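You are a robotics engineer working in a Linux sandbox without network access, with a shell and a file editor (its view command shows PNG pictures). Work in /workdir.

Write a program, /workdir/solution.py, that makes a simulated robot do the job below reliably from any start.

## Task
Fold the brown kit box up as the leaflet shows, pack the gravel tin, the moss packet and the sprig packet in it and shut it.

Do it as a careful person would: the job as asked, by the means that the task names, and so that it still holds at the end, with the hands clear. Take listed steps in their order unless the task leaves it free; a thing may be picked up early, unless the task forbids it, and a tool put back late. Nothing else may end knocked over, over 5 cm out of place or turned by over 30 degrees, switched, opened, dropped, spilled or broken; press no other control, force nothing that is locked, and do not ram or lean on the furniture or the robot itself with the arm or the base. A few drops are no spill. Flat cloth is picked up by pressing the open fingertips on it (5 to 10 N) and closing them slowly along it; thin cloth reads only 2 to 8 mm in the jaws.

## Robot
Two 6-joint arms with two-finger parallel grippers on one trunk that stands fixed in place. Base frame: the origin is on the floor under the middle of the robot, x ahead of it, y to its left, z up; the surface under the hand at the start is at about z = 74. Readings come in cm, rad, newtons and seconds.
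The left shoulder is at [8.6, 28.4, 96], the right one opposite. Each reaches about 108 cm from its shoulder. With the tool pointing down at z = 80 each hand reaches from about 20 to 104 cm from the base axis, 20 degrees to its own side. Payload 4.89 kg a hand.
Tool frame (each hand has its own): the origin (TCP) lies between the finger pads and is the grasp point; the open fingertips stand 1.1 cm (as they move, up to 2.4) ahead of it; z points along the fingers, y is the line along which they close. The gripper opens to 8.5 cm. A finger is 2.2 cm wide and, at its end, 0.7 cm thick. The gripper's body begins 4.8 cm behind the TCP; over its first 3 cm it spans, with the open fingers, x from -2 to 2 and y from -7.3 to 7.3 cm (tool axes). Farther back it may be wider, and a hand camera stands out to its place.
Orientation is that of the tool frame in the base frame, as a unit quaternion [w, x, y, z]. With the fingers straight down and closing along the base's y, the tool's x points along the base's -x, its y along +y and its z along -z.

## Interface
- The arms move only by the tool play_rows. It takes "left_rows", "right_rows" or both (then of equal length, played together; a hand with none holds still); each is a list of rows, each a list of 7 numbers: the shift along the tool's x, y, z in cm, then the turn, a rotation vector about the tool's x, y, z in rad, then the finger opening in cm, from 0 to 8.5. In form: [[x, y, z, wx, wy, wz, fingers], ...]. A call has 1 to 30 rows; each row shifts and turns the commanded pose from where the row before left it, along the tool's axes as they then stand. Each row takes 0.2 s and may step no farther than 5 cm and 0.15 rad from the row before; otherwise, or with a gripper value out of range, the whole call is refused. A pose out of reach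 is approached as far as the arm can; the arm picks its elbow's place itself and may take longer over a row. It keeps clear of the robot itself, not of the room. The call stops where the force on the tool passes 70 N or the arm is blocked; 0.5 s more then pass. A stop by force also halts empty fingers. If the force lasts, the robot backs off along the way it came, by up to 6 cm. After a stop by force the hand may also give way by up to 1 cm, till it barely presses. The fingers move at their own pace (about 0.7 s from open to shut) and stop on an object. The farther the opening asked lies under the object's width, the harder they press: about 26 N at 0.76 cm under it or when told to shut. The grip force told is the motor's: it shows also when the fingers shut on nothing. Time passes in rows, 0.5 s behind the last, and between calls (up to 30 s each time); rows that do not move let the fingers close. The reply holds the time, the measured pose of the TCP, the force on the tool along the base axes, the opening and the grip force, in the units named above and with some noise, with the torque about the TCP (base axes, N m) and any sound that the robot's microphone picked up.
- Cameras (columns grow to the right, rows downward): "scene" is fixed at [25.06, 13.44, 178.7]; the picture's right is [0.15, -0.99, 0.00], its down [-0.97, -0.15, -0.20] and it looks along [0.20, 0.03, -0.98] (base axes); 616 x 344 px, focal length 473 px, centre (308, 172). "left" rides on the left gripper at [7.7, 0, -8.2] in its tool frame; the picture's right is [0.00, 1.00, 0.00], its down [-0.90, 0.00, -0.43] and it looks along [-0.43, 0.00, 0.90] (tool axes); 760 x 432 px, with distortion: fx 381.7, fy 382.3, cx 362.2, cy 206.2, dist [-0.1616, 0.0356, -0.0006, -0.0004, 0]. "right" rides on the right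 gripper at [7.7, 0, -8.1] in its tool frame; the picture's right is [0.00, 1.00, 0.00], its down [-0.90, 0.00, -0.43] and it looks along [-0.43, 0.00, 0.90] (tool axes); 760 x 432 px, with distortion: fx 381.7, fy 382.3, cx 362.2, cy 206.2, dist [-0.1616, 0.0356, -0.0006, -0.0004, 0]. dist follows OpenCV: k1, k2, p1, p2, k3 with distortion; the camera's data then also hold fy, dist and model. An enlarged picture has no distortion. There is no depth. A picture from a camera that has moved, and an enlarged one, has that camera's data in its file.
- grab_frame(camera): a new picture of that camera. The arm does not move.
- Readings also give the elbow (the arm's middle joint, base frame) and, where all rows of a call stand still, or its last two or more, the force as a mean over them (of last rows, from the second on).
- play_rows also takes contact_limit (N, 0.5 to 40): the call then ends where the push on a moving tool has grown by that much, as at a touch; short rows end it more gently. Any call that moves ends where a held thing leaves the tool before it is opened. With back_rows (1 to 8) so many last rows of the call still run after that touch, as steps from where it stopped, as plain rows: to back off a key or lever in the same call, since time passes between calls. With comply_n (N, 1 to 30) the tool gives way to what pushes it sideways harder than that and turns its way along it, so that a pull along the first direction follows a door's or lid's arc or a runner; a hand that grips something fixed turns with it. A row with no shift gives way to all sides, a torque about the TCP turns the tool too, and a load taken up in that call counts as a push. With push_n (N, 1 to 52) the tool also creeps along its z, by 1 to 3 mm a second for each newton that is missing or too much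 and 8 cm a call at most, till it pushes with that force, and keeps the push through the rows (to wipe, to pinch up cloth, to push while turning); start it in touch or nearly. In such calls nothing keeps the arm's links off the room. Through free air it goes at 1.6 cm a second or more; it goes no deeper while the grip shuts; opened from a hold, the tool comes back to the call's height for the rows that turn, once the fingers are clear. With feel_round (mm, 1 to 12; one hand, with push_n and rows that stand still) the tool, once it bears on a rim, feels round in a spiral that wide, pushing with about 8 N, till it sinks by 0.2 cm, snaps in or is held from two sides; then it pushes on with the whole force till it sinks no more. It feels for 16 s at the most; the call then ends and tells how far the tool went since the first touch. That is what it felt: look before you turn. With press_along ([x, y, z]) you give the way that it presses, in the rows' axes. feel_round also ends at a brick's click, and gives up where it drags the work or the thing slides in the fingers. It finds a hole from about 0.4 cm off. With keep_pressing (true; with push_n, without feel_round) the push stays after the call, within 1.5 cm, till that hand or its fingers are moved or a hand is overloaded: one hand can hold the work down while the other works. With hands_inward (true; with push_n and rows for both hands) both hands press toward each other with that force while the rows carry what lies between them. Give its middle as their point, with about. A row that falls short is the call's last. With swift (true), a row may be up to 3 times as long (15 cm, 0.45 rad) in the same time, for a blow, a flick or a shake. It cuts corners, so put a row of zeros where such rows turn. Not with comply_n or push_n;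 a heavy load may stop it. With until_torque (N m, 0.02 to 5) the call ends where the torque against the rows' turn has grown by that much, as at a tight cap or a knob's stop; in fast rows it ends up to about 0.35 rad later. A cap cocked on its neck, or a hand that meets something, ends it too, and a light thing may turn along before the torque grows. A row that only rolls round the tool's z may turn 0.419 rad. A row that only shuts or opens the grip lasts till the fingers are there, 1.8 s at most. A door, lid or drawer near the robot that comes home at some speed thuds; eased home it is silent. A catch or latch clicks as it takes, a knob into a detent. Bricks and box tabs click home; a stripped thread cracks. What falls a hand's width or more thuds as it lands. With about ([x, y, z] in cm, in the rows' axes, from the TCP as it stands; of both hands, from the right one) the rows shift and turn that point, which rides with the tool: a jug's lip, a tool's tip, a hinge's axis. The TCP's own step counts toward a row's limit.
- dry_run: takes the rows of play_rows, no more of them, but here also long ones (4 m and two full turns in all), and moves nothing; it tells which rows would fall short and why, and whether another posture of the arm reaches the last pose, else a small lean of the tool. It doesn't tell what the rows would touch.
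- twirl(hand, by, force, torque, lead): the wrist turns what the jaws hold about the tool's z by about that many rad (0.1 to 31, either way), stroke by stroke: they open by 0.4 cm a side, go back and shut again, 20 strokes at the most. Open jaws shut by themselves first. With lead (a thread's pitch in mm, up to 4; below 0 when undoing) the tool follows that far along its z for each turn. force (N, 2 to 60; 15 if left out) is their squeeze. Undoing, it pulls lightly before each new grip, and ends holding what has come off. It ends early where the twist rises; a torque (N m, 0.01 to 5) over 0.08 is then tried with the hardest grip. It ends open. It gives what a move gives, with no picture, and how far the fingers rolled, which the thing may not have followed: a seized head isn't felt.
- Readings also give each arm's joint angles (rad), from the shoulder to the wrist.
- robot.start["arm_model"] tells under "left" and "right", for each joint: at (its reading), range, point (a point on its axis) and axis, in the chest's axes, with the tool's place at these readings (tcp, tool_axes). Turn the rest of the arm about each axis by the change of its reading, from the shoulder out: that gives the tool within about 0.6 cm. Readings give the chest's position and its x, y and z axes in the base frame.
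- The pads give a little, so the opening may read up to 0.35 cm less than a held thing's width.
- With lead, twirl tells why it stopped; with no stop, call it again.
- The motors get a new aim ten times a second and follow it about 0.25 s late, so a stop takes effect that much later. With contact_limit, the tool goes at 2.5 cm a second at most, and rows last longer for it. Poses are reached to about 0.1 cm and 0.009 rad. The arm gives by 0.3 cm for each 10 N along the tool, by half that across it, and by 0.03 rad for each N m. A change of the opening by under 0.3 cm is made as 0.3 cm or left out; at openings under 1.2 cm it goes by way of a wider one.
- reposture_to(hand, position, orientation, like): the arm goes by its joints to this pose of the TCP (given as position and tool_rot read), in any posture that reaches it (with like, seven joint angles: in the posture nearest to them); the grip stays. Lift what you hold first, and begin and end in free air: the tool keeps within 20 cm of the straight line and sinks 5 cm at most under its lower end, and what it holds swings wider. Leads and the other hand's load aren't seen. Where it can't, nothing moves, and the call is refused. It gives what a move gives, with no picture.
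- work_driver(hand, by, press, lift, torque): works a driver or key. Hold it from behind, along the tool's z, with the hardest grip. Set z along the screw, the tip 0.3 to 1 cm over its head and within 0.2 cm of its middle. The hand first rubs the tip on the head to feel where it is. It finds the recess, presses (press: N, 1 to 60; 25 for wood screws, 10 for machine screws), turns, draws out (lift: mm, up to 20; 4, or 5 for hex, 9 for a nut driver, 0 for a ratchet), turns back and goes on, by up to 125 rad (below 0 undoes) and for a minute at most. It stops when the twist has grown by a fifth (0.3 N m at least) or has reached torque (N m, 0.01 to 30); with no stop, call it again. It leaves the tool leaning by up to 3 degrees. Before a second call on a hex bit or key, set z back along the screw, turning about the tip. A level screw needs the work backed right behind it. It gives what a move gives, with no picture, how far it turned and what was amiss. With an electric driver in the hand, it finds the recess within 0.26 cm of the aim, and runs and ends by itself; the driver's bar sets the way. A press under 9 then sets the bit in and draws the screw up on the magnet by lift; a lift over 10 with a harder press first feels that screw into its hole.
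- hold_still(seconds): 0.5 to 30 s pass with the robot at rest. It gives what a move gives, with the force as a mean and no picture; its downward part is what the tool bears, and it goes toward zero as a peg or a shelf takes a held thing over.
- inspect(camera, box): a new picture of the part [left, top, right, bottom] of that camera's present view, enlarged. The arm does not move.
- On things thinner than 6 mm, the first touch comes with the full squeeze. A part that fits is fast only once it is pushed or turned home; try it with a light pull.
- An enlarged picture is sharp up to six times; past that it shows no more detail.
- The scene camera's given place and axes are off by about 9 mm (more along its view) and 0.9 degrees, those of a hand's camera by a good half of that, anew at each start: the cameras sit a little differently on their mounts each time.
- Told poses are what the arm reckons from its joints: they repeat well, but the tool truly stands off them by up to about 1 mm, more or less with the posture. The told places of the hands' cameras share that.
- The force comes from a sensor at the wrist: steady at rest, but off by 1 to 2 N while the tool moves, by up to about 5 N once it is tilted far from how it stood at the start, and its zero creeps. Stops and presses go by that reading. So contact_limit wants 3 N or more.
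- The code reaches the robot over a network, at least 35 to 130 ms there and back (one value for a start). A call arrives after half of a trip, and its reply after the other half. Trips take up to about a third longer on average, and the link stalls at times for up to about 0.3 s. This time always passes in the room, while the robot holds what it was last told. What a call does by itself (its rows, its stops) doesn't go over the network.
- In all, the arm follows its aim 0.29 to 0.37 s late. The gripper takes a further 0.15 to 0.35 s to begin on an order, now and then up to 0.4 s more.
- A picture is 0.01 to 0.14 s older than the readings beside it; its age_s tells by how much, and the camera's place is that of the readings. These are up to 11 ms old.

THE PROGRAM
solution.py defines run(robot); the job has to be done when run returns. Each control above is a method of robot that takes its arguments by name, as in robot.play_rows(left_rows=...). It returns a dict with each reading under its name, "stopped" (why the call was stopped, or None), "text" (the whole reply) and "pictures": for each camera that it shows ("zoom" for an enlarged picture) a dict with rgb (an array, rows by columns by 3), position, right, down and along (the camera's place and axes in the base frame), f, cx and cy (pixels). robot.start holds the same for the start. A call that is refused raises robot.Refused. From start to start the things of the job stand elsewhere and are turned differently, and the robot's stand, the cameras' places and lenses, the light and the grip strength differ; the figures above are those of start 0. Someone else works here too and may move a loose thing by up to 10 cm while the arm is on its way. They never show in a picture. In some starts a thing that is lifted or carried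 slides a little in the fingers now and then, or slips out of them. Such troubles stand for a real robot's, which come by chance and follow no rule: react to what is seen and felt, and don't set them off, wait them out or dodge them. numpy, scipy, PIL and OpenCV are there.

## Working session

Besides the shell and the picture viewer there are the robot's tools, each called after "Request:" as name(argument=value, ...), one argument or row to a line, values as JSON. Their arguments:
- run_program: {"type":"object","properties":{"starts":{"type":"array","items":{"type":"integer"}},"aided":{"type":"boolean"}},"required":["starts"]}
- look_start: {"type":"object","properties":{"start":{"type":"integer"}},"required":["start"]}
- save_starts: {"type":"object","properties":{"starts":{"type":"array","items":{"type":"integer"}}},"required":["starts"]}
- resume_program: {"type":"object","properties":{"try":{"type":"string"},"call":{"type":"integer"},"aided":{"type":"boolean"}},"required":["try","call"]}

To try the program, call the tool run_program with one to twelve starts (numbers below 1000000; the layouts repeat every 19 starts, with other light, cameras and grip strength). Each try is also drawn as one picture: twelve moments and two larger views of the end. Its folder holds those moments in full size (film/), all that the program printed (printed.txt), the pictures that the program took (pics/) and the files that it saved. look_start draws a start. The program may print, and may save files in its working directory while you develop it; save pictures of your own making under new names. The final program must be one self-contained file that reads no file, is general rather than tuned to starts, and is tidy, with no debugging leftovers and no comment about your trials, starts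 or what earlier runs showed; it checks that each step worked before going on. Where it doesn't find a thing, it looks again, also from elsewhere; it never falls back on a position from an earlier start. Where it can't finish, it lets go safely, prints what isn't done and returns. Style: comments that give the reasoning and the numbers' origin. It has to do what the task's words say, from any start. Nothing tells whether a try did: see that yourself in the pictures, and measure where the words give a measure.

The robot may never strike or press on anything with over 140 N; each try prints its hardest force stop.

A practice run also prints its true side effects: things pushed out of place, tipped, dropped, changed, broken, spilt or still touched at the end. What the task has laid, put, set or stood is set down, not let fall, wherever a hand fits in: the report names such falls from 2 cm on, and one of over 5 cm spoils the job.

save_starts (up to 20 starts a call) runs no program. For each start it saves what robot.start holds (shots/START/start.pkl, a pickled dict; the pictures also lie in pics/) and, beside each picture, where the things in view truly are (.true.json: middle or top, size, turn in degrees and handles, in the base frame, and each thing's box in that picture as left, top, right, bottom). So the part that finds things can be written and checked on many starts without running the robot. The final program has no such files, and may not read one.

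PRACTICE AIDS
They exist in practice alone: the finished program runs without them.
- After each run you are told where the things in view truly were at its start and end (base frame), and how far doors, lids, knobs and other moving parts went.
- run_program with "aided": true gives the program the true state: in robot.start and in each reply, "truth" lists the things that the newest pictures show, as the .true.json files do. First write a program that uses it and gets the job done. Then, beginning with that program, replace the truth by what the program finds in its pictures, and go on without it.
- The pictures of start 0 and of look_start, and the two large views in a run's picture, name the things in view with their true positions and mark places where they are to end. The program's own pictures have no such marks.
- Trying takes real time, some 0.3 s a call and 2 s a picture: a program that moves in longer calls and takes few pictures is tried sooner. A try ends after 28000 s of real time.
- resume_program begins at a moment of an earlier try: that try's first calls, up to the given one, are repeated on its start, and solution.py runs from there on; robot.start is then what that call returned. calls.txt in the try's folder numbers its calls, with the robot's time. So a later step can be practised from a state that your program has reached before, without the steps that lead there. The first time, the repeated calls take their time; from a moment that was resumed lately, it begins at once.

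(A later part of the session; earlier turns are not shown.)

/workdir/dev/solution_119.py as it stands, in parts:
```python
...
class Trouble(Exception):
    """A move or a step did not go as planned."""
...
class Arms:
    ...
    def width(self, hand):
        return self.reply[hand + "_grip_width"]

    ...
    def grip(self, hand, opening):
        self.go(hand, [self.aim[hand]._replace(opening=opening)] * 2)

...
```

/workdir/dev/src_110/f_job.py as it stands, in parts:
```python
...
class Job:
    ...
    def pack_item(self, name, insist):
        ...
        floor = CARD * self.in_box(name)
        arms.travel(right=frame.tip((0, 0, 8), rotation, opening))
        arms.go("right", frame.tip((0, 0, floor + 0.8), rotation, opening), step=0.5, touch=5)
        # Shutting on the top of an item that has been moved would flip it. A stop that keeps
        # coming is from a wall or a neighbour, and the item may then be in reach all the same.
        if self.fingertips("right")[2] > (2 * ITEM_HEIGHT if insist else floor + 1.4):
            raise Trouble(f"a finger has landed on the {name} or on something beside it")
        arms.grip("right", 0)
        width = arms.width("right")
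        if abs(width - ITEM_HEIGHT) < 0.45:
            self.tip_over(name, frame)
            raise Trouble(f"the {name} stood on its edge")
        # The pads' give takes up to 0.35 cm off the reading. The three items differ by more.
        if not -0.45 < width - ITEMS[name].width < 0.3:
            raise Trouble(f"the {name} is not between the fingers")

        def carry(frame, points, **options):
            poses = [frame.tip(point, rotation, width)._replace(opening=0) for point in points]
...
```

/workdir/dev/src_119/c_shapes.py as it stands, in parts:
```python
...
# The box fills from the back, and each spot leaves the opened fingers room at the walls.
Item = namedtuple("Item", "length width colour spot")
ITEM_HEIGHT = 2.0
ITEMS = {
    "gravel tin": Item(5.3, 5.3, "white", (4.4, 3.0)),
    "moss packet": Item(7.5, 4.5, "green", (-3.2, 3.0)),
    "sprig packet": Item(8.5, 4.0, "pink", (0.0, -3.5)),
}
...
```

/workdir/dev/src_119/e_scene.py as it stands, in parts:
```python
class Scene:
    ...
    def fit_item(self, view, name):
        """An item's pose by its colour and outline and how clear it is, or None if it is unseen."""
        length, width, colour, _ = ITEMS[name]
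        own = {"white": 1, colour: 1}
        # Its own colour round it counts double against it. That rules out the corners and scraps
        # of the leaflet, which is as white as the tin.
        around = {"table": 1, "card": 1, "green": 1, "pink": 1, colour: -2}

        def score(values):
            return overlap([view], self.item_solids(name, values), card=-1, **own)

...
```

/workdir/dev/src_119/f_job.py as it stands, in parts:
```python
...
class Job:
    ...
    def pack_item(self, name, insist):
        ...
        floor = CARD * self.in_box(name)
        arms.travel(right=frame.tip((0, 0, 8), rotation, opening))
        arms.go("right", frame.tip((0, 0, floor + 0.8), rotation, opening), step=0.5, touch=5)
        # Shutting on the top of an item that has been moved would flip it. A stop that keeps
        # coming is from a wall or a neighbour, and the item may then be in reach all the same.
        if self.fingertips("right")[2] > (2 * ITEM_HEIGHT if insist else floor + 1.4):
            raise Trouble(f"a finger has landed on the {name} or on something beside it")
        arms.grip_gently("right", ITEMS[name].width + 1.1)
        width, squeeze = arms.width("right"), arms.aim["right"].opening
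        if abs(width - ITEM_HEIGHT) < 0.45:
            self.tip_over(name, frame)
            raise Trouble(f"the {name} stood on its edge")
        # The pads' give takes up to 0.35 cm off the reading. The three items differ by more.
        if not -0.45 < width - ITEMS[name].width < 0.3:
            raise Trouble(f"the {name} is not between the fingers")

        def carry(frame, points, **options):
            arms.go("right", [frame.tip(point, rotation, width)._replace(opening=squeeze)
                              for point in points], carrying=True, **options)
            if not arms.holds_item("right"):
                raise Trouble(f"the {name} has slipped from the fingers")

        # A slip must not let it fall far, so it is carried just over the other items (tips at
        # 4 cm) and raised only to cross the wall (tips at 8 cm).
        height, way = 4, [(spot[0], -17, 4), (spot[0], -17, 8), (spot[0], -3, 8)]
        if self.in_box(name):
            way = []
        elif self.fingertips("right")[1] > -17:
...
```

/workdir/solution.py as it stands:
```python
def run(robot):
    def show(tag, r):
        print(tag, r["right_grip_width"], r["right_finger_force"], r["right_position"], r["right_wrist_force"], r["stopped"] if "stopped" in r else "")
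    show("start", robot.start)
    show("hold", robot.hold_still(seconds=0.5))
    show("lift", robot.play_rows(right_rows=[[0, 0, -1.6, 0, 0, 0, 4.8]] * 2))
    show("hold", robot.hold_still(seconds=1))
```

Request:
resume_program(
  try="116_start72",
  call=226,
)

```text
start 72: the program ran to its end; ended at 486 s after 3 calls; force stops 0; side effects: none; picture: runs/120_start72/film.png
truly, at the start (base frame, cm): brown kit box middle [49.5, 11.6, 74.1], turned 23.0 degrees; gravel tin middle [44.3, -18.8, 75.0], turned 84.0 degrees; brown kit box inside top [49.4, 11.8, 74.3], turned 23.0 degrees; moss packet middle [61.5, -25.1, 75.0], turned -62.0 degrees; sprig packet middle [71.5, -23.5, 75.0], turned 159.0 degrees; brown kit box right side middle [60.3, 16.3, 74.1], turned to 0.0 degrees (shut 90.0, open 0.0); brown kit box back wall middle [44.6, 23.0, 74.1], turned to -0.0 degrees (shut 90.0, open 0.0); brown kit box right back ear middle [55.4, 27.6, 74.1], turned to 0.0 degrees (shut 90.0, open 0.0); brown kit box front wall middle [54.4, 0.3, 74.1], turned to -0.0 degrees (shut 90.0, open 0.0); brown kit box right front ear middle [65.2, 5.1, 74.1], turned to -0.0 degrees (shut 90.0, open 0.0); brown kit box wall top middle [55.5, -2.4, 74.1], turned to -0.0 degrees (shut 90.0, open 0.0); brown kit box left side middle [38.6, 7.0, 74.1], turned to 0.0 degrees (shut 90.0, open 0.0); brown kit box inner wall middle [56.7, -5.1, 74.1], turned to -0.0 degrees (shut 90.0, open 0.0); brown kit box left back ear middle [33.8, 18.2, 74.1], turned to 0.0 degrees (shut 90.0, open 0.0); brown kit box left front ear middle [43.5, -4.3, 74.1], turned to -0.0 degrees (shut 90.0, open 0.0); brown kit box lid middle [39.9, 33.8, 74.1], turned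 to 0.0 degrees (shut 90.0, open 0.0)
truly, at the end (base frame, cm): brown kit box middle [55.0, 23.4, 74.1], turned 1.0 degrees; gravel tin middle [44.2, -19.1, 75.0], turned 79.0 degrees; brown kit box inside top [54.9, 23.5, 74.3], turned 1.0 degrees; moss packet middle [61.5, -25.1, 75.0], turned -62.0 degrees; sprig packet middle [71.5, -23.5, 75.0], turned 159.0 degrees; brown kit box lid flap middle [54.4, 55.0, 87.7], turned to 0.2 degrees (shut 90.0, open 0.0); brown kit box lid middle [54.6, 45.3, 81.8], turned to -1.3 degrees (shut 90.0, open 0.0); brown kit box right lid wing middle [65.3, 45.8, 82.0], turned to 0.7 degrees (shut 90.0, open 0.0); brown kit box left lid wing middle [43.8, 45.4, 82.0], turned to 0.2 degrees (shut 90.0, open 0.0); brown kit box back wall middle [54.7, 35.3, 75.6], turned to 32.8 degrees (shut 90.0, open 0.0); brown kit box right back ear middle [61.0, 32.9, 76.8], turned to 87.7 degrees (shut 90.0, open 0.0); brown kit box left back ear middle [48.5, 32.7, 76.8], turned to 87.3 degrees (shut 90.0, open 0.0); brown kit box left front ear middle [48.9, 13.9, 76.8], turned to 89.6 degrees (shut 90.0, open 0.0); brown kit box front wall middle [55.1, 13.7, 76.8], turned to 89.5 degrees (shut 90.0, open 0.0); brown kit box wall top middle [55.1, 14.0, 79.4], turned to 93.8 degrees (shut 90.0, open 0.0); brown kit box inner wall middle [55.1, 14.4, 76.8], turned to 85.4 degrees (shut 90.0, open 0.0)
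truly, parts that move: brown kit box right side turns from 90 (shut) to 0 (open) degrees: 0 at the start, 0 to 134.1 on the way, 90.3 at the end; brown kit box back wall turns from 90 (shut) to 0 (open) degrees: -0 at the start, -0.1 to 90.6 on the way, 32.8 at the end; brown kit box right back ear turns from 90 (shut) to 0 (open) degrees: 0 at the start, -0.2 to 150.7 on the way, 87.7 at the end; brown kit box front wall turns from 90 (shut) to 0 (open) degrees: -0 at the start, -0 to 91.2 on the way, 89.5 at the end; brown kit box right front ear turns from 90 (shut) to 0 (open) degrees: -0 at the start, -0 to 139.6 on the way, 89.6 at the end; brown kit box wall top turns from 90 (shut) to 0 (open) degrees: -0 at the start, -0.1 to 97.2 on the way, 93.8 at the end; brown kit box left side turns from 90 (shut) to 0 (open) degrees: 0 at the start, 0 to 127.4 on the way, 89.7 at the end; brown kit box inner wall turns from 90 (shut) to 0 (open) degrees: -0 at the start, -0.1 to 110.3 on the way, 85.4 at the end
start 5.25 16.5 [44.53, -18.91, 76.21] [0.7, 1.3, -0.1] None
hold 5.25 16.3 [44.53, -18.91, 76.21] [0.5, 1.0, -0.2] None
lift 4.83 0.1 [44.53, -18.91, 79.39] [0.3, 1.0, -0.7] stopped in row 2 (right hand): the held thing left the tool; the commanded pose is now the measured one
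hold 4.83 0.0 [44.54, -18.91, 79.39] [0.6, 0.7, -0.2] None
```

Request:
resume_program(
  try="116_start77",
  call=205,
)

```text
start 77: the program ran to its end; ended at 426 s after 3 calls; force stops 0; side effects: none; picture: runs/121_start77/film.png
truly, at the start (base frame, cm): brown kit box middle [39.5, 20.8, 74.1], turned 13.0 degrees; gravel tin middle [27.6, -5.4, 75.0], turned -50.0 degrees; brown kit box inside top [39.4, 21.0, 74.3], turned 13.0 degrees; moss packet middle [38.3, -8.5, 75.0], turned -53.0 degrees; sprig packet middle [56.5, -13.7, 75.0], turned -90.0 degrees; leaflet middle [73.6, 33.7, 87.3], turned -98.0 degrees; brown kit box inner wall middle [43.7, 3.1, 74.1], turned to -0.0 degrees (shut 90.0, open 0.0); brown kit box wall top middle [43.0, 5.9, 74.1], turned to -0.0 degrees (shut 90.0, open 0.0); brown kit box right front ear middle [53.8, 11.6, 74.1], turned to -0.0 degrees (shut 90.0, open 0.0); brown kit box front wall middle [42.3, 8.8, 74.1], turned to -0.0 degrees (shut 90.0, open 0.0); brown kit box right lid wing middle [44.3, 47.1, 74.1], turned to 0.0 degrees (shut 90.0, open 0.0); brown kit box right back ear middle [48.1, 35.5, 74.1], turned to 0.0 degrees (shut 90.0, open 0.0); brown kit box left front ear middle [30.8, 6.2, 74.1], turned to -0.0 degrees (shut 90.0, open 0.0); brown kit box right side middle [51.0, 23.6, 74.1], turned to 0.0 degrees (shut 90.0, open 0.0)
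truly, at the end (base frame, cm): brown kit box middle [44.0, 22.2, 74.1], turned -2.0 degrees; gravel tin middle [27.6, -5.5, 75.0], turned -44.0 degrees; brown kit box inside top [44.0, 22.4, 74.3], turned -2.0 degrees; moss packet middle [38.3, -8.5, 75.0], turned -53.0 degrees; sprig packet middle [56.5, -13.7, 75.0], turned -90.0 degrees; brown kit box lid flap middle [45.2, 53.8, 87.7], turned to 0.1 degrees (shut 90.0, open 0.0); brown kit box left front ear middle [37.4, 13.1, 76.8], turned to 89.6 degrees (shut 90.0, open 0.0); brown kit box lid middle [44.8, 44.2, 81.8], turned to -1.3 degrees (shut 90.0, open 0.0); brown kit box right lid wing middle [55.6, 44.0, 82.0], turned to 0.5 degrees (shut 90.0, open 0.0); brown kit box front wall middle [43.6, 12.6, 76.8], turned to 89.5 degrees (shut 90.0, open 0.0); brown kit box wall top middle [43.6, 12.9, 79.4], turned to 93.7 degrees (shut 90.0, open 0.0); brown kit box inner wall middle [43.6, 13.3, 76.8], turned to 85.5 degrees (shut 90.0, open 0.0); brown kit box left lid wing middle [34.0, 44.9, 82.0], turned to 0.1 degrees (shut 90.0, open 0.0); brown kit box right front ear middle [49.8, 12.7, 76.8], turned to 89.6 degrees (shut 90.0, open 0.0); brown kit box left side middle [34.8, 22.6, 76.8], turned to 89.6 degrees (shut 90.0, open 0.0); brown kit box back wall middle [44.4, 34.1, 75.6], turned to 32.7 degrees (shut 90.0, open 0.0)
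truly, parts that move: brown kit box inner wall turns from 90 (shut) to 0 (open) degrees: -0 at the start, -0.1 to 108.3 on the way, 85.5 at the end; brown kit box wall top turns from 90 (shut) to 0 (open) degrees: -0 at the start, -0 to 97.2 on the way, 93.7 at the end; brown kit box right front ear turns from 90 (shut) to 0 (open) degrees: -0 at the start, -0 to 138.5 on the way, 89.6 at the end; brown kit box front wall turns from 90 (shut) to 0 (open) degrees: -0 at the start, -0 to 91.2 on the way, 89.5 at the end; brown kit box right lid wing turns from 90 (shut) to 0 (open) degrees: 0 at the start, 0 to 0.5 on the way, 0.5 at the end; brown kit box right back ear turns from 90 (shut) to 0 (open) degrees: 0 at the start, -0.2 to 151.2 on the way, 88 at the end; brown kit box left front ear turns from 90 (shut) to 0 (open) degrees: -0 at the start, -0 to 138.8 on the way, 89.6 at the end; brown kit box right side turns from 90 (shut) to 0 (open) degrees: 0 at the start, 0 to 133.5 on the way, 90.1 at the end
start 5.25 20.1 [27.71, -5.4, 76.13] [0.1, 0.6, 0.7] None
hold 5.25 20.6 [27.71, -5.4, 76.13] [-0.1, 0.3, 0.6] None
lift 4.72 0.1 [27.69, -5.38, 79.32] [0.1, 0.4, 0.1] stopped in row 2 (right hand): the held thing left the tool; the commanded pose is now the measured one
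hold 4.72 0.1 [27.69, -5.38, 79.31] [0.1, 0.4, 0.1] None
```

```bash
cd /workdir && sed -i 's/    show("hold", robot.hold_still(seconds=0.5))/    show("shut", robot.play_rows(right_rows=[[0, 0, 0, 0, 0, 0, 0]] * 2))/; s/0, 0, 0, 4.8\]/0, 0, 0, 0]/' solution.py && cat solution.py
```

```text
def run(robot):
    def show(tag, r):
        print(tag, r["right_grip_width"], r["right_finger_force"], r["right_position"], r["right_wrist_force"], r["stopped"] if "stopped" in r else "")
    show("start", robot.start)
    show("shut", robot.play_rows(right_rows=[[0, 0, 0, 0, 0, 0, 0]] * 2))
    show("lift", robot.play_rows(right_rows=[[0, 0, -1.6, 0, 0, 0, 0]] * 2))
    show("hold", robot.hold_still(seconds=1))
```

Request:
resume_program(
  try="116_start72",
  call=226,
)

```text
start 72: the program ran to its end; ended at 486 s after 3 calls; force stops 0; side effects: refill tin is still touched; picture: runs/122_start72/film.png
truly, at the start (base frame, cm): brown kit box middle [49.5, 11.6, 74.1], turned 23.0 degrees; gravel tin middle [44.3, -18.8, 75.0], turned 84.0 degrees; brown kit box inside top [49.4, 11.8, 74.3], turned 23.0 degrees; moss packet middle [61.5, -25.1, 75.0], turned -62.0 degrees; sprig packet middle [71.5, -23.5, 75.0], turned 159.0 degrees; brown kit box right side middle [60.3, 16.3, 74.1], turned to 0.0 degrees (shut 90.0, open 0.0); brown kit box back wall middle [44.6, 23.0, 74.1], turned to -0.0 degrees (shut 90.0, open 0.0); brown kit box right back ear middle [55.4, 27.6, 74.1], turned to 0.0 degrees (shut 90.0, open 0.0); brown kit box front wall middle [54.4, 0.3, 74.1], turned to -0.0 degrees (shut 90.0, open 0.0); brown kit box right front ear middle [65.2, 5.1, 74.1], turned to -0.0 degrees (shut 90.0, open 0.0); brown kit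 box wall top middle [55.5, -2.4, 74.1], turned to -0.0 degrees (shut 90.0, open 0.0); brown kit box left side middle [38.6, 7.0, 74.1], turned to 0.0 degrees (shut 90.0, open 0.0); brown kit box inner wall middle [56.7, -5.1, 74.1], turned to -0.0 degrees (shut 90.0, open 0.0); brown kit box left back ear middle [33.8, 18.2, 74.1], turned to 0.0 degrees (shut 90.0, open 0.0); brown kit box left front ear middle [43.5, -4.3, 74.1], turned to -0.0 degrees (shut 90.0, open 0.0); brown kit box lid middle [39.9, 33.8, 74.1], turned to 0.0 degrees (shut 90.0, open 0.0)
truly, at the end (base frame, cm): brown kit box middle [55.0, 23.4, 74.1], turned 1.0 degrees; gravel tin middle [44.3, -18.9, 78.2], turned 84.0 degrees; brown kit box inside top [54.9, 23.5, 74.3], turned 1.0 degrees; moss packet middle [61.5, -25.1, 75.0], turned -62.0 degrees; sprig packet middle [71.5, -23.5, 75.0], turned 159.0 degrees; brown kit box lid flap middle [54.4, 55.0, 87.7], turned to 0.2 degrees (shut 90.0, open 0.0); brown kit box lid middle [54.6, 45.3, 81.8], turned to -1.3 degrees (shut 90.0, open 0.0); brown kit box right lid wing middle [65.3, 45.8, 82.0], turned to 0.7 degrees (shut 90.0, open 0.0); brown kit box left lid wing middle [43.8, 45.4, 82.0], turned to 0.2 degrees (shut 90.0, open 0.0); brown kit box back wall middle [54.7, 35.3, 75.6], turned to 32.8 degrees (shut 90.0, open 0.0); brown kit box right back ear middle [61.0, 32.9, 76.8], turned to 87.7 degrees (shut 90.0, open 0.0); brown kit box left back ear middle [48.5, 32.7, 76.8], turned to 87.3 degrees (shut 90.0, open 0.0); brown kit box left front ear middle [48.9, 13.9, 76.8], turned to 89.6 degrees (shut 90.0, open 0.0); brown kit box front wall middle [55.1, 13.7, 76.8], turned to 89.5 degrees (shut 90.0, open 0.0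); brown kit box wall top middle [55.1, 14.0, 79.4], turned to 93.8 degrees (shut 90.0, open 0.0); brown kit box inner wall middle [55.1, 14.4, 76.8], turned to 85.4 degrees (shut 90.0, open 0.0)
truly, parts that move: brown kit box right side turns from 90 (shut) to 0 (open) degrees: 0 at the start, 0 to 0 on the way, 0 at the end; brown kit box back wall turns from 90 (shut) to 0 (open) degrees: -0 at the start, -0 to 32.8 on the way, 32.8 at the end; brown kit box right back ear turns from 90 (shut) to 0 (open) degrees: 0 at the start, 0 to 87.7 on the way, 87.7 at the end; brown kit box front wall turns from 90 (shut) to 0 (open) degrees: -0 at the start, -0 to 89.5 on the way, 89.5 at the end; brown kit box right front ear turns from 90 (shut) to 0 (open) degrees: -0 at the start, -0 to -0 on the way, -0 at the end; brown kit box wall top turns from 90 (shut) to 0 (open) degrees: -0 at the start, -0 to 93.8 on the way, 93.8 at the end; brown kit box left side turns from 90 (shut) to 0 (open) degrees: 0 at the start, 0 to 0 on the way, 0 at the end; brown kit box inner wall turns from 90 (shut) to 0 (open) degrees: -0 at the start, -0 to 85.4 on the way, 85.4 at the end
start 5.25 16.5 [44.53, -18.91, 76.21] [0.7, 1.3, -0.1] None
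shut 5.25 29.0 [44.53, -18.91, 76.21] [0.4, 0.9, -0.3] None
lift 5.25 29.4 [44.51, -18.92, 79.37] [0.3, 0.6, -1.2] None
hold 5.25 29.2 [44.53, -18.92, 79.38] [0.7, 1.0, -1.2] None
```

```bash
cd /workdir && python3 - <<'EOF'
p='src/c_shapes.py'; s=open(p).read()
s=s.replace('"length width colour spot")','"length width colour spot rigid")')
s=s.replace('"white", (4.4, 3.0)),','"white", (4.4, 3.0), rigid=True),').replace('"green", (-3.2, 3.0)),','"green", (-3.2, 3.0), rigid=False),').replace('"pink", (0.0, -3.5)),','"pink", (0.0, -3.5), rigid=False),')
open(p,'w').write(s)
p='src/e_scene.py'; s=open(p).read()
s=s.replace("length, width, colour, _ = ITEMS[name]","length, width, colour = ITEMS[name][:3]")
open(p,'w').write(s)
p='src/f_job.py'; s=open(p).read()
s=s.replace('''        width, squeeze = arms.width("right"), arms.aim["right"].opening
''','''        width = arms.width("right")
''')
s=s.replace('''            raise Trouble(f"the {name} is not between the fingers")

''','''            raise Trouble(f"the {name} is not between the fingers")
        if ITEMS[name].rigid:  # known by its width now, the round tin can have the full squeeze
            arms.grip("right", 0)
        squeeze = arms.aim["right"].opening

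''')
open(p,'w').write(s)
EOF
./mk.py final && awk 'length>100' solution.py | wc -l; diff solution.py dev/solution_119.py
```

```text
0
365c365
< Item = namedtuple("Item", "length width colour spot rigid")
---
> Item = namedtuple("Item", "length width colour spot")
368,370c368,370
<     "gravel tin": Item(5.3, 5.3, "white", (4.4, 3.0), rigid=True),
<     "moss packet": Item(7.5, 4.5, "green", (-3.2, 3.0), rigid=False),
<     "sprig packet": Item(8.5, 4.0, "pink", (0.0, -3.5), rigid=False),
---
>     "gravel tin": Item(5.3, 5.3, "white", (4.4, 3.0)),
>     "moss packet": Item(7.5, 4.5, "green", (-3.2, 3.0)),
>     "sprig packet": Item(8.5, 4.0, "pink", (0.0, -3.5)),
698c698
<         length, width, colour = ITEMS[name][:3]
---
>         length, width, colour, _ = ITEMS[name]
1379c1379
<         width = arms.width("right")
---
>         width, squeeze = arms.width("right"), arms.aim["right"].opening
1386,1388d1385
<         if ITEMS[name].rigid:  # known by its width now, the round tin can have the full squeeze
<             arms.grip("right", 0)
<         squeeze = arms.aim["right"].opening
```

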